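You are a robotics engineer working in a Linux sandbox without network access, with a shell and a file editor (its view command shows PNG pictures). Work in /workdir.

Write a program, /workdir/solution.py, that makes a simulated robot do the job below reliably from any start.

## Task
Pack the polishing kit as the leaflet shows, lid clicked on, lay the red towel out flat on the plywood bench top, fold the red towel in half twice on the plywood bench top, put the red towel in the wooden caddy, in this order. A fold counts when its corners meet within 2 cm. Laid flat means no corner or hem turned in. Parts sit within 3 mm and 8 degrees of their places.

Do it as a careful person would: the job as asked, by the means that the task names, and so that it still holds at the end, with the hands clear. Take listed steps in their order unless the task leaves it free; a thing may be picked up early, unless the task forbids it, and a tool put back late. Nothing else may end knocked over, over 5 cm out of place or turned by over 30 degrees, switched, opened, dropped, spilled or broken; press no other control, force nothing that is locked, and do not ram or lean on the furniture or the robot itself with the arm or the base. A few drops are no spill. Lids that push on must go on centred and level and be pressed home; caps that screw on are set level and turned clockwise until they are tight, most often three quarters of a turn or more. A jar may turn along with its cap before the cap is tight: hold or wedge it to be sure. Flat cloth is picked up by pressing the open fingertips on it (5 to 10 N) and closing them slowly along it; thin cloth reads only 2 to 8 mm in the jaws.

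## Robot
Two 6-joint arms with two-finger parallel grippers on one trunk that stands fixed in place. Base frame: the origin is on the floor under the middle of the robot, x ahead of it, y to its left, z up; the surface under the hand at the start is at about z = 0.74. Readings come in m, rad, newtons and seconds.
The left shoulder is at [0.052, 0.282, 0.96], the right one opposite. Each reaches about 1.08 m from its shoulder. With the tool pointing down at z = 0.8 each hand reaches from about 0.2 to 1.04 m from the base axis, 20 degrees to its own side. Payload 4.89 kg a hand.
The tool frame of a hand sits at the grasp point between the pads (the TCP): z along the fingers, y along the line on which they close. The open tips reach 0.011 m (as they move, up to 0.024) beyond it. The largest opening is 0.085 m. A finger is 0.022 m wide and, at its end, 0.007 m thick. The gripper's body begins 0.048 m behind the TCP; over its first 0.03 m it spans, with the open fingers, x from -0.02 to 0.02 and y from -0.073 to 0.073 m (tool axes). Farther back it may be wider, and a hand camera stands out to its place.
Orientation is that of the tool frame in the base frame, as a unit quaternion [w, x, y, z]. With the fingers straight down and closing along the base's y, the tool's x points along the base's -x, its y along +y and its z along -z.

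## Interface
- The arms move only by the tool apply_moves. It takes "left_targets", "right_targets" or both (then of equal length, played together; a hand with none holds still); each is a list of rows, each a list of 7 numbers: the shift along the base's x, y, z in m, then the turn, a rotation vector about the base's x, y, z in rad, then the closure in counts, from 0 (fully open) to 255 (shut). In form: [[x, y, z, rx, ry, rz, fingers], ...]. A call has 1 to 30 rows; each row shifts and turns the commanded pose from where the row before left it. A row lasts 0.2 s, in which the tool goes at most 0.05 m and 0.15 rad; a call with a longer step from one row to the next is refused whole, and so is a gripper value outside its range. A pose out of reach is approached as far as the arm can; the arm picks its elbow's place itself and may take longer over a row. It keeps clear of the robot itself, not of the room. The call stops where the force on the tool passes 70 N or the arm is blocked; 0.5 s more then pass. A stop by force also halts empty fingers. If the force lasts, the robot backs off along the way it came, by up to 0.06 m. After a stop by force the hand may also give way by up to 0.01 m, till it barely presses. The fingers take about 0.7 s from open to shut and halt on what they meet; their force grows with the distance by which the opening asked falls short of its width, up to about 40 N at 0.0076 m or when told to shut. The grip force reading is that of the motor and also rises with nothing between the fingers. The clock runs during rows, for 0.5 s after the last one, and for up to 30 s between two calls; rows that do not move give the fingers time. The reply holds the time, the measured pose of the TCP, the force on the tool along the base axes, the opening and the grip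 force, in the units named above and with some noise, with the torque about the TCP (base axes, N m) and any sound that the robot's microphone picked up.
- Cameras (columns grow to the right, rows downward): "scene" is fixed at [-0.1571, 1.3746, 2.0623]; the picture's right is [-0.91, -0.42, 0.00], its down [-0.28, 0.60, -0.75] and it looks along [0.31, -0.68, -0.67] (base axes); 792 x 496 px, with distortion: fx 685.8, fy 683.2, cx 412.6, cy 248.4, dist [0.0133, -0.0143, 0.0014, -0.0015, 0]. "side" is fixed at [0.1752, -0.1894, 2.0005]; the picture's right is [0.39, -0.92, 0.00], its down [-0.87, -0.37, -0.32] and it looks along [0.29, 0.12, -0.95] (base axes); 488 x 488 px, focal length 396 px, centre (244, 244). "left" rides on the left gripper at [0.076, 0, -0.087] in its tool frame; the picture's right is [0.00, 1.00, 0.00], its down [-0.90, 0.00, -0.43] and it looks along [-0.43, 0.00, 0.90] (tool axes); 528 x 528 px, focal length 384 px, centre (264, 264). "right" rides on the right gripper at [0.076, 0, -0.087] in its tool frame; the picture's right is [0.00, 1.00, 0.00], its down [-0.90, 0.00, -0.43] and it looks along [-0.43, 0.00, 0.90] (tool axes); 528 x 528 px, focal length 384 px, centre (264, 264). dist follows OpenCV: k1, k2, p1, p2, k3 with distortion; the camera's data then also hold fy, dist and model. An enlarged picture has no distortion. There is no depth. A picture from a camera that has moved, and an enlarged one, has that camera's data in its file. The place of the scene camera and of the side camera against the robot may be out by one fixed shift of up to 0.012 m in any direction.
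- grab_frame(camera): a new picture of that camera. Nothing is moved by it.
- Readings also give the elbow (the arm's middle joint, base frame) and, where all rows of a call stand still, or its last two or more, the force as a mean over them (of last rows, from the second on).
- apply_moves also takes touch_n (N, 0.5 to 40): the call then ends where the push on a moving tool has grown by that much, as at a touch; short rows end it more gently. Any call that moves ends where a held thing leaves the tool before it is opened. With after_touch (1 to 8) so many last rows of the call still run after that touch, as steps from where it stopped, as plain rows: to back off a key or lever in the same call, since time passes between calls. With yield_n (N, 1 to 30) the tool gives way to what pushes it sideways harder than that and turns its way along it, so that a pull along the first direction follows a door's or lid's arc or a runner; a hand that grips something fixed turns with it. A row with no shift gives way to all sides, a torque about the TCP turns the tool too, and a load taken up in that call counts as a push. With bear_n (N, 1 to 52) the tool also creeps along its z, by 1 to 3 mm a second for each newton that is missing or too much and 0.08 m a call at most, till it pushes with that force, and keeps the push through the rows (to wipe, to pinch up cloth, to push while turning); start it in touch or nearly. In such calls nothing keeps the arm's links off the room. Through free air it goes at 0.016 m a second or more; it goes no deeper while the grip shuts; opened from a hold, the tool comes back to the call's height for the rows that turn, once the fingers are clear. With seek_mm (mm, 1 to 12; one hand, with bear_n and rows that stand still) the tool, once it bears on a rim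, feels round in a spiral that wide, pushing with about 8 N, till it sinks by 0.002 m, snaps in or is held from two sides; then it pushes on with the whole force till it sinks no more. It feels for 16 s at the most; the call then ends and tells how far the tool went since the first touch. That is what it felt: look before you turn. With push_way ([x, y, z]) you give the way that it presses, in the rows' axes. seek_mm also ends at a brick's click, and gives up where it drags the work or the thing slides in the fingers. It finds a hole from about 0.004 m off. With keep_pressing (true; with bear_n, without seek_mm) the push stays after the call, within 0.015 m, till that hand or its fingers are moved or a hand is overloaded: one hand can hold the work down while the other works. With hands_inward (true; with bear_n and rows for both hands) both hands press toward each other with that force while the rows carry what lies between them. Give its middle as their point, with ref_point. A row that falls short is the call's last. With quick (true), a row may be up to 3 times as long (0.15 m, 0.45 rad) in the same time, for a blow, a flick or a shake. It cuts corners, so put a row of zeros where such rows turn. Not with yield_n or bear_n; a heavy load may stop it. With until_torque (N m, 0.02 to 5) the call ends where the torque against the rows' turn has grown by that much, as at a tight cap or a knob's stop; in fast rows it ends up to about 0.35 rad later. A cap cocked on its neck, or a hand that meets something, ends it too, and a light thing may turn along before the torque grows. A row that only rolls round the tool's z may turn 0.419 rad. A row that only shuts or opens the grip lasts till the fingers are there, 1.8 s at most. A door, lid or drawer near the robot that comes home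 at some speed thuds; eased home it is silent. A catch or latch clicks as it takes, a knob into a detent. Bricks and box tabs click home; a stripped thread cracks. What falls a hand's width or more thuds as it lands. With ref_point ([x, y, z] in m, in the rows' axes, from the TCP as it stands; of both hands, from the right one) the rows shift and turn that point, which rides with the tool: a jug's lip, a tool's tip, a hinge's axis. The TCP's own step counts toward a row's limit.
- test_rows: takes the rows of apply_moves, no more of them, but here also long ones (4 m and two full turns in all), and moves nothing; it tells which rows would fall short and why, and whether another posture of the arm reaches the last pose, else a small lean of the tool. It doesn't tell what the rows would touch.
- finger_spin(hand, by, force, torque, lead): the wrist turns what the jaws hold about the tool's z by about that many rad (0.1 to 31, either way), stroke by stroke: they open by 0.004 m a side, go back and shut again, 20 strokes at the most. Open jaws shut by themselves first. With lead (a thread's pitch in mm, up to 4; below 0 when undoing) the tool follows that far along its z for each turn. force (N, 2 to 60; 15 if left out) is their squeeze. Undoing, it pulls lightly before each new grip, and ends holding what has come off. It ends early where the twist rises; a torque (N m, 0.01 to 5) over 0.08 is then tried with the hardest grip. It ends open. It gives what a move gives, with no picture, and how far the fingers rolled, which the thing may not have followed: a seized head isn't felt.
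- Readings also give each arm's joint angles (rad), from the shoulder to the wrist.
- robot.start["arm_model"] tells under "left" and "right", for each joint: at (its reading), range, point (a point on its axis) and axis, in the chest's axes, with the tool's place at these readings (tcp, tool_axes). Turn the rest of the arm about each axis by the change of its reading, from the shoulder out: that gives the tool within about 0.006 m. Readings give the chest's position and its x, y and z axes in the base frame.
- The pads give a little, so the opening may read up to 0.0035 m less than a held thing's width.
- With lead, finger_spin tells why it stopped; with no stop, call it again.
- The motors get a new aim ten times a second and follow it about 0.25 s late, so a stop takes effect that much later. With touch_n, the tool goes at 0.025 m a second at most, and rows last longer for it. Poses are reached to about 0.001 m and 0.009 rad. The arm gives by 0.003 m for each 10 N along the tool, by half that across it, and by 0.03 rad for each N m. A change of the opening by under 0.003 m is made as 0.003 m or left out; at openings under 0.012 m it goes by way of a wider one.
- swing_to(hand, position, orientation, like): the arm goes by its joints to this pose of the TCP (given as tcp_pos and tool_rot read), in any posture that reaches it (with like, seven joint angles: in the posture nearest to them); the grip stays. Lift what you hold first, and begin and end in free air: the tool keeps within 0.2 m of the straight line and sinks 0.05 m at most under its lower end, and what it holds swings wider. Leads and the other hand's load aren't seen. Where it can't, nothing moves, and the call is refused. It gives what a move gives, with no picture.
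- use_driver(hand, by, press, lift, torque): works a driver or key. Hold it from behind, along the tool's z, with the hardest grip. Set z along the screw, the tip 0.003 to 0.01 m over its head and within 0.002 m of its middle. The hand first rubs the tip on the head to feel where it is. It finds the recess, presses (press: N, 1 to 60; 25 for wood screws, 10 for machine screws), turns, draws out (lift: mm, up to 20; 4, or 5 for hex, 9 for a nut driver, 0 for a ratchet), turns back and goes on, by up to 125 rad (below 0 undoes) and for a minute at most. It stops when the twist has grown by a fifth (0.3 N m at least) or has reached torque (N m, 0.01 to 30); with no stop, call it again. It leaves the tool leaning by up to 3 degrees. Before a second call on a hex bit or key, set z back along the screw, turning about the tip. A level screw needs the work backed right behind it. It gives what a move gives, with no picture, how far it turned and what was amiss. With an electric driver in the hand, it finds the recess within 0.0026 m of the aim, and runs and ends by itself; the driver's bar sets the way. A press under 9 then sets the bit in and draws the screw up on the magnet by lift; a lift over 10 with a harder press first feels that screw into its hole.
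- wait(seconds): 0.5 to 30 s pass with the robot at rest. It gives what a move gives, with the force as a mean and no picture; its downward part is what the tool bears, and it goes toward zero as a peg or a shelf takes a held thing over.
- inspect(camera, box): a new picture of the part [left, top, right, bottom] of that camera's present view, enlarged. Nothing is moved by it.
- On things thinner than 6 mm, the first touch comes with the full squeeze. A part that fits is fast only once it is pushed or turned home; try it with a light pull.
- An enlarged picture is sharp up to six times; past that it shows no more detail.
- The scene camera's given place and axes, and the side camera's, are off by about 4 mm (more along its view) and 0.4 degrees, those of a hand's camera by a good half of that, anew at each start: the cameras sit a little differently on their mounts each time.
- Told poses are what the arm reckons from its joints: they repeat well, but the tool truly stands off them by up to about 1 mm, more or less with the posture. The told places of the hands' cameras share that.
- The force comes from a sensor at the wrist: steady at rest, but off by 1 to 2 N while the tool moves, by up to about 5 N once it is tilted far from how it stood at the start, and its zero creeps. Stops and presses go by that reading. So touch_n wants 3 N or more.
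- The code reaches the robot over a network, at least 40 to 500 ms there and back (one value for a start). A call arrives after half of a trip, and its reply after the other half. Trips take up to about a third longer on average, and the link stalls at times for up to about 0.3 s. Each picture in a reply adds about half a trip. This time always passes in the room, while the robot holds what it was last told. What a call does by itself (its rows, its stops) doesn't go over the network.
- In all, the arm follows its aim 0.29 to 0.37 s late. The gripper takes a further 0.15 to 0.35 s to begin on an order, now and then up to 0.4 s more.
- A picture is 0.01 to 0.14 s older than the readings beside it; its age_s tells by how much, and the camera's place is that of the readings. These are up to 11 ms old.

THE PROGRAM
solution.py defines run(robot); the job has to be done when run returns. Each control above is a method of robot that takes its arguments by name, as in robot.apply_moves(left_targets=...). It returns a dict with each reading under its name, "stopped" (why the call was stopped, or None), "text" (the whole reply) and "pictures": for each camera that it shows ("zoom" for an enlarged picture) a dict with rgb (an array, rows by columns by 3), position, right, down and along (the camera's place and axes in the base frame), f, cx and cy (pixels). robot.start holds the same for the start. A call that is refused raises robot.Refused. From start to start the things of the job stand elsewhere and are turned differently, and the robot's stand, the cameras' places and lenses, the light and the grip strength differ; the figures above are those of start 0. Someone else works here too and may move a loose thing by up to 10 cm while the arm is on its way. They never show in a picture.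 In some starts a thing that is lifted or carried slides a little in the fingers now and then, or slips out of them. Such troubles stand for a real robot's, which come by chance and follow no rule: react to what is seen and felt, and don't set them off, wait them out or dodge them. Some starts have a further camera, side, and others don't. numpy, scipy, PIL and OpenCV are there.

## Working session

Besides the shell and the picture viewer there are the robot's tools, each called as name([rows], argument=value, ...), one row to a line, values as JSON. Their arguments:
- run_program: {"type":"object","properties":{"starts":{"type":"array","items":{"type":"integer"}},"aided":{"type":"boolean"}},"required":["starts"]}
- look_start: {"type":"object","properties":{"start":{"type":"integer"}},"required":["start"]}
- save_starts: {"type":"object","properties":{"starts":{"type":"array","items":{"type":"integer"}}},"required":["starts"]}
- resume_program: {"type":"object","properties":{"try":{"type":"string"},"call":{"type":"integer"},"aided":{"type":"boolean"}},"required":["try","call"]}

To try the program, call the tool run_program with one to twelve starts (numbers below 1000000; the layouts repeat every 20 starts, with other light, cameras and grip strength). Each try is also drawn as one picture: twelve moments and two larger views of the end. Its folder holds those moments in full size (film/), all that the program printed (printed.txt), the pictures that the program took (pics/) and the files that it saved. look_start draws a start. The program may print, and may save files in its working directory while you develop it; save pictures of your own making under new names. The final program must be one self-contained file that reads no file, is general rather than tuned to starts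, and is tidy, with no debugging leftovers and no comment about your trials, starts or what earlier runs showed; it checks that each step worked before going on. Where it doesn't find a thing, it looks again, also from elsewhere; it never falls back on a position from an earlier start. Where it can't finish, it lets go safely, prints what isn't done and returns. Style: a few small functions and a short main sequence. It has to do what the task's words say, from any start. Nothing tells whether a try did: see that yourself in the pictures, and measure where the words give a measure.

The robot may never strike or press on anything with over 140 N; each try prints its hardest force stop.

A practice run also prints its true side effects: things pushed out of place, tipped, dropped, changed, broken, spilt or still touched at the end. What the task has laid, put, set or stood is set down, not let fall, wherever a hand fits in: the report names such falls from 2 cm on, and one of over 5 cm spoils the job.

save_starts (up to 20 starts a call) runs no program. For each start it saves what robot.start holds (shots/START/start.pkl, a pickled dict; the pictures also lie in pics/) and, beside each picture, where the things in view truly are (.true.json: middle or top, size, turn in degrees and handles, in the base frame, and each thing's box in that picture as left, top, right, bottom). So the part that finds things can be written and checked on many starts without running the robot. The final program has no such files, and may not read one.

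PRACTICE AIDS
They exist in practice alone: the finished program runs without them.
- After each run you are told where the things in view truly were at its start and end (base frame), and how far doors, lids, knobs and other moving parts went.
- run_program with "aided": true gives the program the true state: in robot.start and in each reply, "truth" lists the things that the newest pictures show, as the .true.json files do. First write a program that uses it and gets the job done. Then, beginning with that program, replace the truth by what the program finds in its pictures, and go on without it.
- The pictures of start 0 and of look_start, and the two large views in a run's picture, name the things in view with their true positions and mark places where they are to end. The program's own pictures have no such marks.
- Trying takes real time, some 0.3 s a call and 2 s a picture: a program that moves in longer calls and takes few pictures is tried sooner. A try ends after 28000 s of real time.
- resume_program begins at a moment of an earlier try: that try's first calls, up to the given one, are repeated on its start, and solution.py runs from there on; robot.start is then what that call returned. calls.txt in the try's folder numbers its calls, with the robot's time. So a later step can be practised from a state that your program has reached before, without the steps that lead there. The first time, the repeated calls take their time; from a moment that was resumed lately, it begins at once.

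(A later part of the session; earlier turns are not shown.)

```bash
cd /workdir && ls && wc -l src/*.py && cat src/a_motion.py
```

```text
dev.sh
devlib.py
exp.py
exp2.py
exp3.py
exp_drop.py
final.sh
grid.py
lib0.py
pick.py
pics
py
runs
sh_log.py
sheet.py
sheets.py
shots
solution.py
src
start0
tmp
tools.py
vis.py
  279 src/a_motion.py
  242 src/b_vision.py
  364 src/c_kit.py
  210 src/d_towel.py
  209 src/e_fold.py
   42 src/f_main.py
 1346 total
"""Pack the polishing kit, spread the red towel, fold it twice and lay it in the caddy.

A pose is [x, y, z, yaw, pitch, roll] of a TCP in the base frame; at zero angles the fingers point
down and close along y. Lengths are in metres, angles in radians.
"""
from dataclasses import dataclass, field
from itertools import product

import cv2
import numpy as np
from scipy import ndimage
from scipy.optimize import least_squares
from scipy.spatial.transform import Rotation

LEFT, RIGHT = HANDS = ("left", "right")
SIDE, OTHER = {LEFT: 1, RIGHT: -1}, {LEFT: RIGHT, RIGHT: LEFT}
DOWN = Rotation.from_quat([0, 1, 0, 0])
UP = np.array([0.0, 0.0, 1.0])
AHEAD, ASIDE = np.eye(2)
BENCH = 0.74
OPEN = 0.085
LENS = np.array([0.076, 0.0, -0.087])       # hand camera, in the tool frame
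PARKED = {LEFT: (0.36, 0.46, 1.05, 0, 0, 0), RIGHT: (0.40, -0.30, 1.05, 0, 0, 0)}


class Trouble(Exception):
    """A step did not work."""


# ---------------------------------------------------------------- geometry

def unit(v):
    return np.asarray(v, float) / np.linalg.norm(v)


def across(v):
    """The level vector a quarter turn to the left of v."""
    return np.array([-v[1], v[0]])


def heading(angle):
    return np.array([np.cos(angle), np.sin(angle)])


def bearing(v):
    return np.arctan2(v[1], v[0])


def at(xy, height=0.0):
    """The point at this height over the bench."""
    return np.array([xy[0], xy[1], BENCH + height])


def attitude(angles):
    return Rotation.from_euler("ZYX", angles) * DOWN


def posed(point, offset, angles):
    """The pose that brings a point of the tool frame (offset) to a point of the base frame."""
    return np.r_[point - attitude(angles).apply(np.array(offset, float)), angles]


def shifted(pose, shift):
    return np.r_[pose[:3] + shift, pose[3:]]


def steps_along(poses):
    """The shift and the turn from each pose to the next."""
    turns = attitude(poses[:, 3:])
    return np.c_[np.diff(poses[:, :3], axis=0), (turns[1:] * turns[:-1].inv()).as_rotvec()]


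def tip_reach(width):
    """How far the fingertips stand beyond the TCP at this opening."""
    return np.sqrt(0.0575 ** 2 - (width / 2 - 0.0055) ** 2) - 0.033


def arm_balls(hand, pose):
    """Spare reach of the arm at this pose, and balls (x, y, z, radius) that cover wrist and forearm."""
    along = attitude(pose[3:]).apply(UP)
    shoulder = np.array([0.06, 0.42 * SIDE[hand], 0.96])
    third = pose[:3] - 0.242 * along
    span = third - shoulder
    swing = bearing(span) + SIDE[hand] * np.arcsin(min(1, 0.134 / np.hypot(*span[:2])))
    normal = np.r_[across(heading(swing)), 0]
    back = -unit(np.cross(along, normal))
    second = third + 0.1 * back
    first = second + 0.134 * SIDE[hand] * normal
    stretch = np.linalg.norm(first - shoulder)
    elbow = (shoulder + first) / 2 + np.sqrt(max(0, 0.167 - stretch ** 2 / 4)) * np.cross(unit(first - shoulder), normal)
    centres = [third, second + 0.02 * back, first + 0.015 * SIDE[hand] * normal, *np.linspace(first, elbow, 5)[1:]]
    return 0.817 - stretch, np.c_[centres, [0.06] * 7]


# ---------------------------------------------------------------- motion

class Arms:
    """Moves the hands along waypoints, always starting from where they are measured to be."""

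    def __init__(self, robot):
        self.robot = robot
        self.now = robot.start
        self.clicked = False
        self.asked = {hand: OPEN if self.width(hand) > 0.08 else 0.0 for hand in HANDS}

    def pose(self, hand):
        turn = Rotation.from_quat(np.roll(self.now[hand + "_tool_rot"], -1))
        return np.r_[self.now[hand + "_tcp_pos"], (turn * DOWN.inv()).as_euler("ZYX")]

    def width(self, hand):
        return self.now[hand + "_grip_width"]

    def force(self, hand):
        return np.array(self.now[hand + "_force"])

    def send(self, steps, widths, **options):
        """Play steps and openings for each hand; tell whether all of them ran."""
        rows = {hand + "_targets": np.c_[steps[hand], 255 * (1 - np.array(widths[hand]) / OPEN)].tolist()
                for hand in steps}
        for first in range(0, len(next(iter(rows.values()))), 30):
            chunk = {name: part[first:first + 30] for name, part in rows.items()}
            self.now = self.robot.apply_moves(**chunk, **options)
            self.clicked |= any(line.startswith("heard") and ("snap" in line or "click" in line)
                                for line in self.now["text"].splitlines())
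            if self.now["stopped"]:
                return False
        return True

    def move(self, paths, step=0.04, width=None, rest=0, **options):
        """Lead the hands together through their waypoints, at most `step` a row."""
        tracks = {hand: [self.pose(hand)] for hand in paths}
        for goals in zip(*paths.values()):
            legs = [np.array(goal, float) - tracks[hand][-1] for hand, goal in zip(paths, goals)]
            count = 1 + int(max(max(np.linalg.norm(leg[:3]) / step,
                                    np.abs(leg[3:]).sum() / min(0.14, 6 * step + 0.02)) for leg in legs))
            for hand, leg in zip(paths, legs):
                tracks[hand] += list(tracks[hand][-1] + np.outer(np.arange(1, count + 1) / count, leg))
        steps, widths = {}, {}
        for hand, track in tracks.items():
            steps[hand] = steps_along(np.array(track + track[-1:] * rest))
            if width is not None:
                self.asked[hand] = width
            widths[hand] = [self.asked[hand]] * len(steps[hand])
        return self.send(steps, widths, **options)

    def lead(self, paths, **options):
        """Move, and make sure that the hands get there."""
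        if not self.move(paths, **options) or not self.stand_at({hand: path[-1] for hand, path in paths.items()}):
            note("miss", *[self.pose(hand)[:3] - poses[-1][:3] for hand, poses in paths.items()], [l[:130] for l in self.now["text"].splitlines() if "short" in l])  #D
            raise Trouble(self.now["stopped"] or "a hand does not get to its place")

    def stand_at(self, poses):
        return all(np.linalg.norm(self.pose(hand)[:3] - pose[:3]) < 0.007 for hand, pose in poses.items())

    def reaches(self, paths):
        """Whether the arms can get through these waypoints."""
        rows = {}
        for hand, path in paths.items():
            steps = steps_along(np.array([self.pose(hand), *path]))
            rows[hand + "_targets"] = np.c_[steps, np.zeros(len(steps))].tolist()
        return "short" not in self.robot.test_rows(**rows)["text"]

    def go(self, hand, *waypoints, **options):
        return self.move({hand: waypoints}, **options)

    def settle(self, hand, pose):
        """Correct the last fraction of a millimetre; tell whether the pose is reached."""
        for _ in range(3):
            if np.linalg.norm(self.pose(hand)[:2] - pose[:2]) < 0.0004:
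                break
            self.go(hand, pose, step=0.01, rest=1)
        return np.linalg.norm(self.pose(hand)[:3] - pose[:3]) < 0.003

    def jaws(self, hands, width, rows=1, **options):
        """Change the opening evenly over some rows while the hands stand still."""
        widths = {hand: np.linspace(self.asked[hand], width, rows + 1)[1:] for hand in hands}
        self.asked.update(dict.fromkeys(hands, width))
        return self.send({hand: np.zeros((rows, 6)) for hand in hands}, widths, **options)

    def raise_by(self, hands, height, **options):
        return self.move({hand: [shifted(self.pose(hand), height * UP)] for hand in hands}, **options)

    def travel(self, goals, over=0.12, **options):
        """Rise until the TCPs are `over` the bench, cross, and come down to the goals."""
        paths = {}
        for hand, goal in goals.items():
            ends = [self.pose(hand), np.array(goal, float)]
            paths[hand] = [shifted(end, max(0, BENCH + over - end[2]) * UP) for end in ends] + ends[1:]
        there = self.move(paths, **options) and self.stand_at(goals)
        if not there: note("travel", [l[:150] for l in self.now["text"].splitlines() if "short" in l])  #D
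        return there

    def park(self, *hands):
        if not self.stand_at({hand: PARKED[hand] for hand in hands}):
            self.travel({hand: PARKED[hand] for hand in hands}, 0.15, width=OPEN)


# ---------------------------------------------------------------- keeping clear

CADDY_HALF = np.array([0.118, 0.155])
CADDY_TOP, BLOCK_TOP, SOCKET_FLOOR, TRAY_FLOOR = 0.030, 0.027, 0.012, 0.005
BLOCK_EDGE, SOCKET_ROW = 0.075, 0.112       # across the caddy, from its middle
TRAY = (0.0, -0.037)


def to_caddy(caddy, xy):
    along = heading(caddy[2])
    return (xy - caddy[:2]) @ np.c_[along, across(along)]


def from_caddy(caddy, xy):
    along = heading(caddy[2])
    return caddy[:2] + np.asarray(xy) @ np.array([along, across(along)])


def hand_balls(pose, width):
    """Balls (x, y, z, radius) that cover fingers, gripper and camera; the fingertips come first."""
    half, tip = width / 2, tip_reach(width)
    balls = [(x, side * y, z, radius) for x, y, z, radius in [
        (-0.008, half + 0.004, tip - 0.004, 0.004), (0.008, half + 0.004, tip - 0.004, 0.004),
        (0, half + 0.004, tip - 0.022, 0.011), (0, half + 0.012, tip - 0.045, 0.016),
        (0, 0.05, -0.065, 0.024)] for side in (-1, 1)]
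    balls = np.array(balls + [(0, 0, -0.07, 0.025), (0, 0, -0.12, 0.045), (0.085, 0, -0.1, 0.03)])
    return np.c_[pose[:3] + attitude(pose[3:]).apply(balls[:, :3]), balls[:, 3]]


@dataclass
class Room:
    """What has been seen of the surroundings."""
    front: float = 0.3                      # x of the bench's near edge
    wall: float = -0.58                     # y of the bench's right edge, where the wall begins
    leaflet: float = 0.8                    # x of the leaflet's foot
    caddy: np.ndarray = None                # x, y, yaw
    places: dict = field(default_factory=dict)      # for each part, its foot and its axis
    towel: list = field(default_factory=list)       # points that the towel covers
    setbacks: int = 0                       # after each one, the hand looks and reaches a little differently

    def level(self, xy):
        """The height of what a thing at this place rests on."""
        if self.caddy is None or (np.abs(local := to_caddy(self.caddy, xy[:2])) > CADDY_HALF).any():
            return 0.0
        return BLOCK_TOP if local[1] > BLOCK_EDGE else TRAY_FLOOR

    def home(self):
        """Where the flat towel's middle is in good reach of both hands and clear of the caddy."""
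        corners = from_caddy(self.caddy, CADDY_HALF * list(product((-1, 1), repeat=2)))
        return np.array([self.front + 0.2, max(0.04, corners[:, 1].max() + 0.2)])

    def obstacles(self, points, ignore=()):
        """For each low obstacle, the points' level distance from it and their height over it."""
        local = to_caddy(self.caddy, points[:, :2])
        outside = (np.abs(local) - CADDY_HALF).max(axis=1)
        inside = np.minimum(-outside - 0.008, BLOCK_EDGE - local[:, 1])
        found = [] if "caddy" in ignore else [(np.maximum(outside, inside), points[:, 2] - BENCH - CADDY_TOP)]
        for part, (foot, axis) in self.places.items():
            if part not in ignore:
                along = np.clip((points[:, :2] - foot[:2]) @ axis[:2], 0, part.height)
                aside = np.linalg.norm(points[:, :2] - foot[:2] - np.outer(along, axis[:2]), axis=1)
                top = foot[2] + (part.height if axis[2] > 0.5 else part.radius)
                found.append((aside - part.radius, points[:, 2] - top))
        return found

    def clearance(self, hand, pose, width, ignore=()):
        """The least room left to hand and wrist at this pose; spare reach counts as room too."""
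        spare, arm = arm_balls(hand, pose)
        balls = np.r_[hand_balls(pose, width), arm]
        x, y, z, radius = balls.T
        gaps = [y - self.wall, 0.8 * (self.leaflet - x) + 0.58 * (z - BENCH), np.where(radius > 0.02, z - BENCH, 1)]
        gaps += [np.maximum(aside, above) for aside, above in self.obstacles(balls, ignore)]
        return min(spare - 0.005, (np.array(gaps) - radius).min())

    def best_pose(self, hand, options, width, ignore=(), enough=0.02):
        """Of (pose, cost) options, the cheapest one that leaves room; and its worth."""
        worths = [min(self.clearance(hand, pose, width, ignore), enough) - cost for pose, cost in options]
        best = np.argmax([worth + 0.002 * np.sin(self.setbacks * (pose[3] + 1))
                          for worth, (pose, _) in zip(worths, options)])
        return options[best][0], worths[best]
```

```bash
cd /workdir && cat src/b_vision.py
```

```text
# ---------------------------------------------------------------- seeing

# log(red/green), log(green/blue) and log(green), each less that of the bench top: middle, spread
COLOURS = {
    "wood": ((0.01, 0.0, -0.15), (0.04, 0.07, 0.40)),
    "pale": ((-0.06, -0.09, 0.10), (0.03, 0.05, 0.25)),
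    "tray": ((0.21, 0.0, -0.40), (0.06, 0.09, 0.30)),
    "towel": ((0.60, -0.27, -0.65), (0.20, 0.07, 0.45)),
    "yellow": ((0.04, 0.55, 0.0), (0.08, 0.16, 0.30)),
    "grey": ((-0.15, -0.28, 0.15), (0.05, 0.07, 0.35)),
    "black": ((-0.13, -0.28, -1.15), (0.09, 0.12, 0.45)),
    "red": ((0.52, 0.13, -1.00), (0.12, 0.12, 0.30)),
    "brown": ((0.27, 0.16, -1.10), (0.08, 0.12, 0.25)),
    "green": ((-0.33, 0.04, -0.90), (0.14, 0.09, 0.30)),
}


class View:
    """A picture of a hand camera; `mount` is the camera's shift and turn from its told place."""

    def __init__(self, picture, mount=np.zeros(6)):
        self.picture = picture
        self.remount(mount)
        light = np.log(cv2.GaussianBlur(picture["rgb"].astype(np.float32), (0, 0), 0.7) + 4)
        tint = np.dstack([light[..., 0] - light[..., 1], light[..., 1] - light[..., 2], light[..., 1]])
        wood = (abs(tint[..., 0] - 0.13) < 0.13) & (abs(tint[..., 1] - 0.32) < 0.12) & (tint[..., 2] > 3.9)
        self.tint = tint - (np.median(tint[wood], axis=0) if wood.any() else np.float32([0.13, 0.31, 5.0]))
        odds = {name: (1 + (((self.tint - middle) / spread) ** 2).sum(axis=2) / 8) ** -6
                for name, (middle, spread) in COLOURS.items()}
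        total = sum(odds.values())
        self.shares = {name: (odd / total).astype(np.float32) for name, odd in odds.items()}
        lacquer = cv2.GaussianBlur(self.shares["red"], (0, 0), 8) > 0.15    # its gloss and its shade count too
        self.shares["red"] += lacquer * (self.shares["towel"] + self.shares["brown"])
        self.shares["pale"] += self.shares["grey"]

    def remount(self, mount):
        axes = np.array([self.picture[name] for name in ("right", "down", "along")])
        self.place = self.picture["position"] + mount[:3] @ axes
        self.axes = Rotation.from_rotvec(mount[3:]).as_matrix() @ axes
        self.centre = np.array([self.picture["cx"], self.picture["cy"]]) - 0.5

    def pixel(self, points):
        seen = (points - self.place) @ self.axes.T
        return self.centre + self.picture["f"] * seen[..., :2] / np.maximum(seen[..., 2:], 0.01)

    def point(self, pixel, z):
        """Where the ray of a pixel meets the level z."""
        ray = np.r_[(pixel - self.centre) / self.picture["f"], 1] @ self.axes
        return self.place + ray * (z - self.place[2]) / ray[2]

    def sample(self, image, points):
        where = self.pixel(points).astype(np.float32)
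        return cv2.remap(image, where[..., 0], where[..., 1], cv2.INTER_LINEAR)

    def chart(self, image, corner, size, cell, height=0.0):
        """The image laid out on a level grid, rows along x and columns along y."""
        grid = np.moveaxis(np.indices(size), 0, -1) * cell + corner
        return self.sample(image, np.dstack([grid, np.full(size, BENCH + height)]))


def peak(scores, blur=1.0):
    """The highest score and its (row, column), to a fraction of a cell."""
    scores = np.pad(cv2.GaussianBlur(scores, (0, 0), blur), 1, mode="edge")
    row, column = np.array(np.unravel_index(scores[1:-1, 1:-1].argmax(), np.subtract(scores.shape, 2))) + 1
    lines = scores[row - 1:row + 2, column], scores[row, column - 1:column + 2]
    fine = [(c - a) / (2 * (2 * b - a - c) + 1e-9) for a, b, c in lines]
    return scores[row, column], np.array([row, column]) - 1 + fine


# ---------------------------------------------------------------- the kit

@dataclass(eq=False)
class Part:
    name: str
    profile: list           # (height, radius, colour of the band below), from the foot up
    key: str                # the colour that gives it away
    sure: float             # the match from which on it counts as found
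    grip: float             # height of the fingertips over its foot when it is held
    socket: float           # its socket's place along the caddy

    def __post_init__(self):
        self.radius, self.height = self.profile[0][1], self.profile[-1][0]


TIN = Part("wax tin", [(0, .026, None), (.02, .026, "green"), (.03, .026, None), (.03, .0245, None),
                       (.03, 0, "yellow")], "yellow", 0.55, 0.020, -0.0765)
LID = Part("tin lid", [(0, .028, None), (.01, .028, None), (.01, .0275, None), (.01, 0, "grey")],
           "grey", 0.55, 0.002, -0.0765)
BRUSH = Part("brush", [(0, .017, None), (.002, .016, None), (.017, .016, "red"), (.031, .0135, "red"),
                       (.042, .0155, "red"), (.066, .018, None), (.072, .016, "pale")], "red", 0.35, 0.026, -0.0135)
PHIAL = Part("phial", [(0, .014, None), (.0175, .014, "brown"), (.044, .014, None), (.0495, .014, "brown"),
                       (.058, .0095, "brown"), (.072, .0095, "black")], "black", 0.3, 0.026, 0.0415)
STICK = Part("wax stick", [(0, .011, None), (.05, .011, "yellow")], "yellow", 0.55, 0.026, 0.0895)
KIT = [TIN, LID, BRUSH, PHIAL, STICK]
CHAMFER = 0.00125


def stencils(view, part, foot, axis, sunk):
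    """For each colour of the part, weights that favour it where it would show and not round about."""
    side = unit(np.cross(axis, [0.3, 0.5, 0.01]))
    turns = np.linspace(0, 2 * np.pi, 32)
    circle = np.outer(np.cos(turns), side) + np.outer(np.sin(turns), np.cross(axis, side))
    rings = np.array([view.pixel(foot + max(height, sunk) * axis + radius * circle)
                      for height, radius, _ in part.profile])
    rim = int(np.clip(0.25 * np.ptp(rings[0], axis=0).max(), 2, 12))
    corner = np.floor(rings.min(axis=(0, 1))) - rim
    size = np.minimum(rings.max(axis=(0, 1)) - corner + rim + 1, 600).astype(int)
    drawing = np.zeros(size[::-1], np.uint8)
    colours = [colour or (None if axis[2] > 0.5 else "pale") for _, _, colour in part.profile]
    for band in range(1, len(rings))[::1 if (view.place - foot) @ axis > 0 else -1]:
        hull = cv2.convexHull(np.int32(16 * (rings[band - 1:band + 1] - corner).reshape(-1, 2)))
        cv2.fillConvexPoly(drawing, hull, 1 + colours.index(colours[band]), shift=4)
    shown = {colour: drawing == 1 + colours.index(colour) for colour in colours[1:] if colour}
    area = max(np.sum(list(shown.values())), 0.4 * np.count_nonzero(drawing), 1)
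    return corner, size, {colour: np.float32((2 * mask - (ndimage.distance_transform_edt(~mask) <= rim)) / area)
                          for colour, mask in shown.items()}


def fit_part(view, part, foot, axis=UP, reach=12, rounds=3, sunk=0.0):
    """Shift the part on its level until it matches the picture best: (score up to 1, foot)."""
    for _ in range(rounds):
        corner, size, weights = stencils(view, part, foot, axis, sunk)
        crop = np.c_[np.eye(2), reach - corner]
        score, shift = peak(sum(
            cv2.matchTemplate(cv2.warpAffine(view.shares[colour], crop, tuple(size + 2 * reach)), weight, cv2.TM_CCORR)
            for colour, weight in weights.items()))
        middle = foot + axis * part.height / 2
        foot = foot + view.point(view.pixel(middle) + shift[::-1] - reach, middle[2]) - middle
    return score, foot


def fit_lying(view, part, middle):
    """The best match of the part on its side about this point of its support: (score, foot, axis)."""
    def lying(angle, middle, reach):
        axis = np.r_[heading(angle), 0]
        score, foot = fit_part(view, part, middle - axis * part.height / 2, axis, reach, rounds=1)
        return score, angle, foot + axis * part.height / 2

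    reach = int(0.025 * view.picture["f"] / np.linalg.norm(middle - view.place))
    score, angle, middle = max(lying(angle, middle + part.radius * UP, reach) for angle in np.arange(0, 6.2, 0.39))
    for step in (0.13, 0.04):
        score, angle, middle = max(lying(angle + turn * step, middle, 8) for turn in range(-2, 3))
    axis = np.r_[heading(angle), 0]
    return score, middle - axis * part.height / 2, axis


def spots(view, colour, height):
    """The middles of the patches of a colour, taken to lie at this height."""
    _, _, stats, middles = cv2.connectedComponentsWithStats(np.uint8(view.shares[colour] > 0.5))
    return [view.point(middle, BENCH + height) for middle, stat in zip(middles[1:], stats[1:])
            if 25 < stat[4] < 30000]


def find_caddy(view, packed):
    """The caddy by its brown tray and walls, its dark empty sockets and the tin in it: (score, [x, y, yaw])."""
    cell, corner, size = 0.003, np.array([0.2, -0.9]), (320, 380)
    brown = view.chart(view.shares["tray"], corner, size, cell, BLOCK_TOP)
    dark = view.chart(np.clip(-view.tint[..., 2], 0, 0.8), corner, size, cell, BLOCK_TOP)
    tin = view.chart(view.shares[LID.key if LID in packed else TIN.key], corner, size, cell, SOCKET_FLOOR + TIN.height)
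    grid = (np.moveaxis(np.indices((141, 141)), 0, -1) - 70) * cell

    def contrast(chart, inside, outside):
        return cv2.matchTemplate(chart, np.float32(inside / inside.sum() - outside / outside.sum()), cv2.TM_CCORR)

    def match(yaw):
        local = to_caddy(np.array([0, 0, yaw]), grid)
        beyond = (np.abs(local) - CADDY_HALF).max(axis=2)
        block = (local[..., 1] > BLOCK_EDGE) & (beyond < -0.008)
        scores = contrast(brown, (beyond < 0) & ~block, block | (abs(beyond - 0.014) < 0.008))
        for part in (TIN, BRUSH, PHIAL, STICK):
            rim = np.linalg.norm(local - [part.socket, SOCKET_ROW], axis=2) - part.radius - CHAMFER
            if part not in packed:
                scores += 0.25 * contrast(dark, abs(rim + 0.004) < 0.004, abs(rim - 0.004) < 0.004)
            elif part is TIN:
                scores += 0.35 * contrast(tin, rim < -0.002, abs(rim - 0.008) < 0.006)
        score, where = peak(scores)
        return score, (*(corner + (where + 70) * cell), yaw)

    yaw = max(map(match, np.arange(-np.pi, np.pi, 0.08)))[1][2]
    score, caddy = max(map(match, yaw + np.arange(-0.06, 0.061, 0.01)))
    return score, np.array(caddy)


def caddy_stays(view, caddy):
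    """Whether the socket block still shows where it was, with brown wood on both sides."""
    along = np.linspace(-0.105, 0.105, 60)
    agreement = []
    for row, height, brown in [(0.06, TRAY_FLOOR, 1), (0.081, BLOCK_TOP, 0), (0.143, BLOCK_TOP, 0),
                               (0.151, CADDY_TOP, 1)]:
        points = np.c_[from_caddy(caddy, np.c_[along, [row] * 60]), [BENCH + height] * 60]
        shown = (np.abs(view.pixel(points) - [264, 130]) < [255, 125]).all(axis=1)
        share = view.sample(view.shares["tray"] + view.shares["brown"], points[None])[0]
        agreement += list(np.abs(share - brown)[shown] < 0.5)
    return len(agreement) < 20 or np.mean(agreement) > 0.65


def fit_socket(view, part, guess, reach=0.012):
    """The rim of a part's socket near the guess: (share of the rim that shows, middle)."""
    cell, radius = 0.0002, part.radius + CHAMFER
    half, free = int(radius / cell) + 6, int(reach / cell)
    corner = guess - (half + free) * cell
    chart = view.chart(view.tint[..., 2].copy(), corner, (2 * (half + free) + 1,) * 2, cell, BLOCK_TOP)
    slope = np.dstack(np.gradient(cv2.GaussianBlur(chart, (0, 0), 1.2)))
    slope /= np.linalg.norm(slope, axis=2, keepdims=True) + 0.004
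    grid = (np.moveaxis(np.indices((2 * half + 1,) * 2), 0, -1) - half) * cell
    span = np.linalg.norm(grid, axis=2, keepdims=True) + 1e-9
    ring = np.exp(-0.5 * ((span - radius) / 0.0003) ** 2)
    score, where = peak(cv2.matchTemplate(slope, np.float32(ring * grid / span / ring.sum()), cv2.TM_CCORR))
    return score, corner + (where + half) * cell


def find_edges(view, room):
    """Note the bench's near and right edges and the leaflet's foot, as far as they show."""
    cell, corner, size = 0.004, np.array([0.2, -0.9]), (240, 280)
    seen = view.chart(np.ones(view.tint.shape[:2], np.float32), corner, size, cell) > 0.99
    grey = view.chart(view.shares["grey"] + view.shares["black"], corner, size, cell) > 0.5
    top = ndimage.binary_opening(seen & ~grey, iterations=3)
    pieces, _ = ndimage.label(top)
    top = ndimage.binary_fill_holes(pieces == np.bincount(pieces[top]).argmax())
    near, right = top.argmax(axis=0), top.argmax(axis=1)
    room.front = corner[0] + cell * (2 + np.percentile(near[top.any(axis=0)], 40))
    first = int((room.front - corner[0]) / cell)
    room.wall = corner[1] + cell * (2 + np.percentile(right[first + 5:first + 50], 60))
    paper = view.chart(view.shares["grey"], corner, size, cell)[first + 80:first + 135, 100:200] > 0.5
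    rows = np.flatnonzero(paper.mean(axis=1) > 0.25)
    room.leaflet = corner[0] + cell * (first + 80 + (rows[0] if len(rows) else 35))


def calibrate(sightings):
    """The camera mounting that brings together the sightings (view, pixel, z) of one point."""
    def errors(guess):
        misses = [guess[:6] / [0.0025, 0.0025, 0.003, 0.004, 0.004, 0.004]]
        for view, pixel, z in sightings:
            view.remount(guess[:6])
            point = view.point(pixel, z)
            misses.append((point[:2] - guess[6:]) / (0.003 * np.linalg.norm(point - view.place)))
        return np.concatenate(misses)

    view, pixel, z = sightings[-1]
    return least_squares(errors, np.r_[np.zeros(6), view.point(pixel, z)[:2]], x_scale=0.001).x[:6]
```

```bash
cd /workdir && cat src/c_kit.py
```

```text
# ---------------------------------------------------------------- finding the kit

class Job:
    """The robot and all that it has found out."""

    def __init__(self, robot):
        self.robot, self.arms, self.room = robot, Arms(robot), Room()
        self.mounts = {hand: np.zeros(6) for hand in HANDS}
        self.packed = []
        self.grip = None

    def look(self, hand=RIGHT):
        return View(self.robot.grab_frame(camera=hand)["pictures"][hand], self.mounts[hand])

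    def look_from(self, pose):
        self.arms.travel({RIGHT: pose}, 0.125, rest=2, width=OPEN)
        return self.look()


def in_sight(view, points):
    """Whether the points lie within the picture and clear of the open fingers."""
    column, row = view.pixel(points).T
    return (abs(column - 264) < 250) & (10 < row) & (row < np.where(abs(column - 264) < 100, 450, 310))


def find_part(view, room, part):
    """The part's foot and axis as this picture shows them, or None."""
    fits = []
    for spot in spots(view, part.key, 0.6 * part.height):
        if in_sight(view, spot) and room.front < spot[0] < room.leaflet + 0.03 and spot[1] > room.wall:
            on_tin = part is LID and TIN in room.places and np.linalg.norm((spot - room.places[TIN][0])[:2]) < 0.03
            ground = at(spot, SOCKET_FLOOR + 0.026 if on_tin else room.level(spot))
            score, foot = fit_part(view, part, ground, reach=25)
            fits.append((score + 0.05, foot, UP))
            if part is not LID and score < 0.8:
                fits.append(fit_lying(view, part, ground))
    if part is STICK and TIN in room.places:
        fits = [fit for fit in fits if np.linalg.norm(fit[1] + fit[2] * 0.025 - room.places[TIN][0] - 0.025 * UP) > 0.03]
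    fits = [fit for fit in fits if fit[1][0] < room.leaflet - 0.012]
    score, *place = max(fits, key=lambda fit: fit[0], default=(0,))
    return place if score > part.sure else None


def notice_parts(job, view):
    """Note where this picture shows the loose parts; give those that it shows."""
    seen = []
    for part in KIT[len(job.packed):]:
        if place := find_part(view, job.room, part):
            job.room.places[part] = place
            seen.append(part)
    return seen


def survey(job):
    """Look over the bench from several places until the caddy and all loose parts are found."""
    room, views = job.room, []
    room.caddy, room.places, room.towel = None, {}, []
    for ahead, y, z, yaw in [(0.15, -0.3, 1.2, 0), (0.1, 0, 1.17, 0), (0.22, -0.18, 1.15, 0.7),
                             (0.04, -0.35, 1.15, 0), (0.1, 0.08, 1.08, 0.6)]:
        views.append(job.look_from((room.front + ahead, y, z, yaw + 0.15 * (room.setbacks % 3), -0.05, 0)))
        if room.caddy is None and (found := find_caddy(views[-1], job.packed))[0] > 0.65:
            room.caddy = found[1]
            room.places.update({part: (seat_of(room, part), UP) for part in job.packed})
        notice_parts(job, views[-1])
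        cloth = views[-1].chart(views[-1].shares["towel"], (0, -1), (60, 90), 0.02)
        room.towel += list(0.02 * np.argwhere(cloth > 0.9) - (0, 1))
        if room.caddy is not None and len(room.places) == len(KIT):
            break
    if room.caddy is None:
        raise Trouble("cannot see the caddy")
    for part in KIT[len(job.packed):][:1]:
        if part not in room.places:
            raise Trouble(f"cannot see the {part.name}")
    return views


def calibrate_camera(job):
    """Look at the tin with the hand turned several ways, to learn how the camera really sits."""
    views, (foot, _) = survey(job), job.room.places[TIN]
    for yaw in (-1.6, 1.6, 0):
        options = [(posed(foot, (0.02, 0, 0.14), (turn, lean, 0)), 0.03 * abs(lean) + 0.004 * abs(turn - yaw))
                   for turn, lean in product(YAWS, LEANS)]
        views.append(job.look_from(job.room.best_pose(RIGHT, options, OPEN)[0]))
    fits = [(view, *fit_part(view, TIN, foot)) for view in views]
    tops = [(view, place + TIN.height * UP) for view, score, place in fits if score > 0.7]
    if min(score for _, score, _ in fits[-3:]) < 0.7 or np.ptp([top for _, top in tops], axis=0).max() > 0.015:
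        raise Trouble("the tin did not stay in one place")
    job.mounts[RIGHT] = calibrate([(view, view.pixel(top), top[2]) for view, top in tops])


# ---------------------------------------------------------------- handling the kit

YAWS = np.arange(-2.2, 2.21, 0.2)
LEANS = np.arange(-0.6, 0.61, 0.1)


@dataclass
class Grip:
    """A part in the right hand: its foot and its axis in the tool frame."""
    part: Part
    foot: np.ndarray
    axis: np.ndarray

    @classmethod
    def at(cls, part, place, pose):
        back = attitude(pose[3:]).inv()
        return cls(part, back.apply(place[0] - pose[:3]), back.apply(place[1].copy()))

    def place(self, pose):
        turn = attitude(pose[3:])
        return pose[:3] + turn.apply(self.foot), turn.apply(self.axis)

    def upright(self, foot, yaw):
        """The pose that stands the part on this point."""
        return posed(foot, self.foot, (yaw, np.arctan2(self.axis[0], -self.axis[2]), 0))


def grasp_pose(part, place, angles):
    """The pose that has the fingertips on both sides of the part."""
    foot, axis = place
    corner = 0.011 * abs(np.sin(angles[1]))
    if axis[2] > 0.5:
        tips = foot + (part.grip + corner) * UP
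    else:
        tips = foot + axis * (0.5 * part.height - 0.002) + (0.003 + corner - part.radius) * UP
    return posed(tips, (0, 0, tip_reach(2 * part.radius)), angles)


def seat_of(room, part):
    """Where the part's foot is to end."""
    return at(from_caddy(room.caddy, [part.socket, SOCKET_ROW]), SOCKET_FLOOR + 0.022 * (part is LID))


def plan_seating(room, part):
    """Angles of the hand for taking the standing part and for seating it, with one lean for both."""
    plans = []
    for lean in LEANS:
        (take, first), (put, second) = [
            room.best_pose(RIGHT, [(grasp_pose(part, place, (yaw, lean, 0)), 0.002 * abs(yaw)) for yaw in YAWS],
                           2 * part.radius + spare, ignore)
            for place, spare, ignore in [(room.places[part], 0.016, [part]),
                                         ((seat_of(room, part), UP), 0.008, [part, TIN, "caddy"])]]
        plans.append((min(first, second) + 0.2 * (first + second) - 0.025 * abs(lean), take[3:], put[3:]))
    return max(plans, key=lambda plan: plan[0])[1:]


def sight_seat(job, part, angles):
    """Look at the part's socket, or at the tin for the lid, from close by."""
    seat = seat_of(job.room, part)
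    view = job.look_from(shifted(grasp_pose(part, (seat, UP), angles), 0.09 * UP))
    if part is LID:
        score, middle = fit_part(view, TIN, at(seat, SOCKET_FLOOR), reach=20, sunk=BLOCK_TOP - SOCKET_FLOOR)
    else:
        score, middle = fit_socket(view, part, seat[:2])
    if score < 0.55:
        raise Trouble(f"the place for the {part.name} is not where it was")
    job.room.caddy[:2] += middle[:2] - seat[:2]


def take(job, part, angles):
    """Come down on the part in stages, looking at it each time, and grip it."""
    arms, room, width = job.arms, job.room, 2 * part.radius + 0.016
    for over in (0.1, 0.06):
        before = room.places[part]
        pose = shifted(grasp_pose(part, before, angles), over * UP)
        if part not in notice_parts(job, job.look_from(pose)):
            raise Trouble(f"the {part.name} is not where it was")
        if np.abs(np.subtract(room.places[part], before) / [[0.012], [0.4]]).max() > 1:
            raise Trouble(f"the {part.name} has moved")
    pose = grasp_pose(part, room.places[part], angles)
    arms.go(RIGHT, shifted(pose, 0.06 * UP), width=width, rest=2)
    if not (arms.go(RIGHT, pose, step=0.01, touch_n=4) and arms.settle(RIGHT, pose)):
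        raise Trouble(f"the way down to the {part.name} is blocked")
    score, foot = fit_part(job.look(), part, *room.places[part], reach=25)
    note("between", part, float(score), attitude(pose[3:]).inv().apply(foot - room.places[part][0]))  #D
    if score < 0.6 * part.sure or np.linalg.norm(foot - room.places[part][0]) > 0.008:
        raise Trouble(f"the {part.name} is not between the fingers")
    arms.jaws([RIGHT], 2 * part.radius - 0.003, rows=3)
    arms.jaws([RIGHT], 2 * part.radius - 0.016, rows=3)
    if abs(arms.width(RIGHT) - 2 * part.radius + 0.002) > 0.006:
        raise Trouble(f"the {part.name} is not in the hand")
    job.grip = Grip.at(part, room.places.pop(part), pose)
    job.grip.foot[1] = 0


def lift_needed(room, grip, pose):
    """How far the pose must rise for hand and part to clear what is under and beside them."""
    (foot, axis), radius = grip.place(pose), grip.part.radius
    ends = np.array([foot, foot + axis * grip.part.height]) + radius * abs(axis[2]) * UP
    balls = np.r_[hand_balls(pose, 2 * radius), np.c_[ends, [radius] * 2]]
    lifts = [np.where(aside < balls[:, 3] + 0.012, balls[:, 3] + 0.008 - above, -1)
             for aside, above in room.obstacles(balls)]
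    return max(np.max(lifts), BENCH + room.level(foot) + 0.004 - (balls[-2:, 2] - radius).min(),
               BENCH + 0.003 - (balls[:-2, 2] - balls[:-2, 3]).min())


def carry(job, goal):
    """Bring the held part over the goal, slowly and no higher than the things on the way need."""
    room, grip, start, routes = job.room, job.grip, job.arms.pose(RIGHT), []
    way = goal - start
    count = 3 + int(max(np.linalg.norm(way[:2]) / 0.015, np.abs(way[3:]).sum() / 0.12))
    share = np.linspace(0, 1, count)
    for bulge, skew in [(0, 1), *product((-0.16, -0.1, -0.05, 0.05, 0.1, 0.16), (0.6, 1.6))]:
        poses = start + np.outer(share, way)
        poses[:, :2] += np.outer(bulge * np.sin(np.pi * share ** skew), across(heading(bearing(way))))
        heights = poses[:, 2] + [lift_needed(room, grip, pose) for pose in poses]
        heights[-1] = max(heights[-1], goal[2])
        steps = np.abs(np.subtract.outer(range(count), range(count)))
        poses[:, 2] = (heights - 0.012 * np.maximum(steps - 1, 0)).max(axis=1)
        feet = np.array([grip.place(pose)[0] for pose in poses])
        tight = min(min(room.clearance(RIGHT, pose, 2 * grip.part.radius) for pose in poses[1:-1:2]),
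                    feet[1:, 0].min() - room.front - 0.03, 0)
        length = np.linalg.norm(np.diff(poses[:, :2], axis=0), axis=1).sum()
        routes.append((length * (np.mean(feet[:, 2]) - BENCH + 0.03) - tight, poses))
    if not job.arms.go(RIGHT, *min(routes, key=lambda route: route[0])[1], goal, step=0.024, rest=1):
        raise Trouble(f"the {grip.part.name} slipped out")


def lower(job, pose, force):
    """Come straight down until something bears; give how far over the pose that was."""
    job.arms.go(RIGHT, shifted(pose, -0.007 * UP), step=0.002, touch_n=force)
    return job.arms.pose(RIGHT)[2] - pose[2]


def let_go(job):
    """Open the right hand a little and lift it clear."""
    arms, job.grip = job.arms, None
    arms.jaws([RIGHT], min(OPEN, arms.width(RIGHT) + 0.012), rows=3)
    for _ in range(2):
        if arms.raise_by([RIGHT], max(0, BENCH + 0.125 - arms.pose(RIGHT)[2]), step=0.02):
            break


def free_spot(room, near):
    """A clear place on the bench, in easy reach and not far from this point."""
    points = np.array([at(xy) for xy in product(np.arange(room.front + 0.12, min(room.leaflet - 0.15, 0.76), 0.02),
                                                np.arange(room.wall + 0.25, 0.05, 0.02))])
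    gaps = [aside for aside, _ in room.obstacles(points, ["caddy"])]
    gaps.append((np.abs(to_caddy(room.caddy, points[:, :2])) - CADDY_HALF).max(axis=1))
    gaps += [np.linalg.norm(points[:, :2] - point, axis=1) + 0.03 for point in room.towel]
    return points[np.argmax(np.minimum(np.min(gaps, axis=0), 0.09) - 0.1 * np.linalg.norm(points - near, axis=1))]


def set_aside(job, standing=True):
    """Put the held part down at a clear place, on its foot or on its side as it is."""
    grip, pose = job.grip, job.arms.pose(RIGHT)
    spot, middle = free_spot(job.room, pose[:3]), grip.foot + grip.axis * grip.part.height / 2
    if standing:
        options = [(grip.upright(spot, yaw), 0.002 * abs(yaw - pose[3])) for yaw in YAWS]
    else:
        options = [(posed(spot + grip.part.radius * UP, middle, (yaw, pose[4], 0)), 0.002 * abs(abs(yaw) - 1))
                   for yaw in YAWS]
    goal, _ = job.room.best_pose(RIGHT, options, 2 * grip.part.radius + 0.012)
    carry(job, shifted(goal, 0.008 * UP))
    lower(job, goal, 5)
    note("aside", job.arms.pose(RIGHT)[:3] - goal[:3], goal)  #D
    let_go(job)
    job.room.caddy = None


def stand_up(job, part):
    """Stand a fallen part on its foot, or else lay it where there is room to do that."""
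    room, place, width = job.room, job.room.places[part], 2 * part.radius + 0.016
    yaws = [yaw for yaw in bearing(place[1]) + np.pi * np.arange(-1, 2) if abs(yaw) < 2.3]
    options = [(grasp_pose(part, place, (yaw, 1.07 if heading(yaw) @ place[1][:2] > 0 else -0.5, 0)), 0) for yaw in yaws]
    pose, worth = room.best_pose(RIGHT, options, width, [part])
    if worth < 0.004:
        options = [(grasp_pose(part, place, (yaw, lean, 0)), 0.02 * abs(lean)) for yaw, lean in product(yaws, LEANS)]
        pose, _ = room.best_pose(RIGHT, options, width, [part])
    note("stand", part, place[0], place[1], worth, pose)  #D
    take(job, part, pose[3:])
    set_aside(job, standing=worth >= 0.004)


def seat_part(job, yaw):
    """Carry the held part to its seat and set it in."""
    arms, grip, part = job.arms, job.grip, job.grip.part
    home = grip.upright(seat_of(job.room, part), yaw)
    above = shifted(home, (0.017 if part is LID else 0.023) * UP)
    carry(job, above)
    view, (foot, axis) = job.look(), grip.place(arms.pose(RIGHT))
    inhand(job, view, grip)  #D
    if not caddy_stays(view, job.room.caddy):
        raise Trouble("the caddy has moved")
    if np.linalg.norm(fit_part(view, part, foot, axis, reach=40)[1] - foot) > 0.008:
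        raise Trouble(f"the {part.name} has slid in the fingers")
    arms.settle(RIGHT, above)
    short = lower(job, home, 12)
    if abs(short) > 0.003: note("down", part, short)  #D
    if short > 0.004:
        arms.jaws([RIGHT], arms.asked[RIGHT], rows=2, bear_n=12, seek_mm=4, push_way=[0, 0, -1])
        note("seek", part, arms.pose(RIGHT)[:3] - home[:3])  #D
        if arms.pose(RIGHT)[2] - home[2] > 0.008:
            raise Trouble(f"the {part.name} does not go in")
        job.room.caddy[:2] += 0.5 * (arms.pose(RIGHT) - home)[:2]
    let_go(job)


def press_home(job, part, angles):
    """Feel with the fingertips whether the part sits at its depth; the lid is pressed until it clicks."""
    arms, width = job.arms, 0.026 if part in (TIN, LID) else 0.0
    pose = posed(seat_of(job.room, part) + part.height * UP, (0, 0, tip_reach(width)), angles)
    pose[2] += 0.011 * abs(np.sin(angles[1]))
    arms.travel({RIGHT: shifted(pose, 0.025 * UP)}, 0.125, width=width, rest=2)
    proud = lower(job, pose, 5)
    if abs(proud) > 0.003: note("top", part, proud)  #D
    for force in (35, 48):
        if part is LID and -0.005 < proud < 0.006 and (force == 35 or not arms.clicked):
            arms.jaws([RIGHT], width, rows=8, bear_n=force, push_way=[0, 0, -1])
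    arms.raise_by([RIGHT], 0.006, step=0.003)
    let_go(job)
    return -0.005 < proud < 0.006 and (part is not LID or arms.clicked)


def pack(job, part):
    """One try at getting the part into its place, or at least to where it can be taken."""
    room, (foot, axis) = job.room, job.room.places[part]
    if axis[2] < 0.5:
        return stand_up(job, part)
    taking, putting = plan_seating(room, part)
    if room.level(foot) < BLOCK_TOP:
        sight_seat(job, part, putting)
        job.arms.clicked = False
        take(job, part, taking)
        seat_part(job, putting[0])
        if not press_home(job, part, putting):
            raise Trouble(f"the {part.name} does not sit in its place")
    elif np.linalg.norm((foot - seat_of(room, part))[:2]) > 0.012 or not press_home(job, part, putting):
        take(job, part, taking)
        return set_aside(job)
    room.places[part] = (seat_of(room, part), UP)
    job.packed.append(part)


def put_away(job):
    """After a mishap, set down whatever is still held; all must then be looked for afresh."""
    try:
        if job.grip and job.arms.width(RIGHT) > 2 * job.grip.part.radius - 0.008:
            set_aside(job)
    except Trouble as trouble:
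        print("Also:", trouble)
    let_go(job)
    job.room.caddy = None


def pack_kit(job):
    job.arms.move({LEFT: [PARKED[LEFT]], RIGHT: [(0.48, -0.3, 1.2, 0, 0, 0)]}, rest=1)
    find_edges(job.look(), job.room)
    for _ in range(30):
        try:
            if not job.mounts[RIGHT].any():
                calibrate_camera(job)
            if job.room.caddy is None:
                survey(job)
            pack(job, KIT[len(job.packed)])
        except Trouble as trouble:
            print("Trying again:", trouble)
            job.room.setbacks += 1
            put_away(job)
        if len(job.packed) == len(KIT):
            return
    raise Trouble(f"the {KIT[len(job.packed)].name} is not in its place")
```

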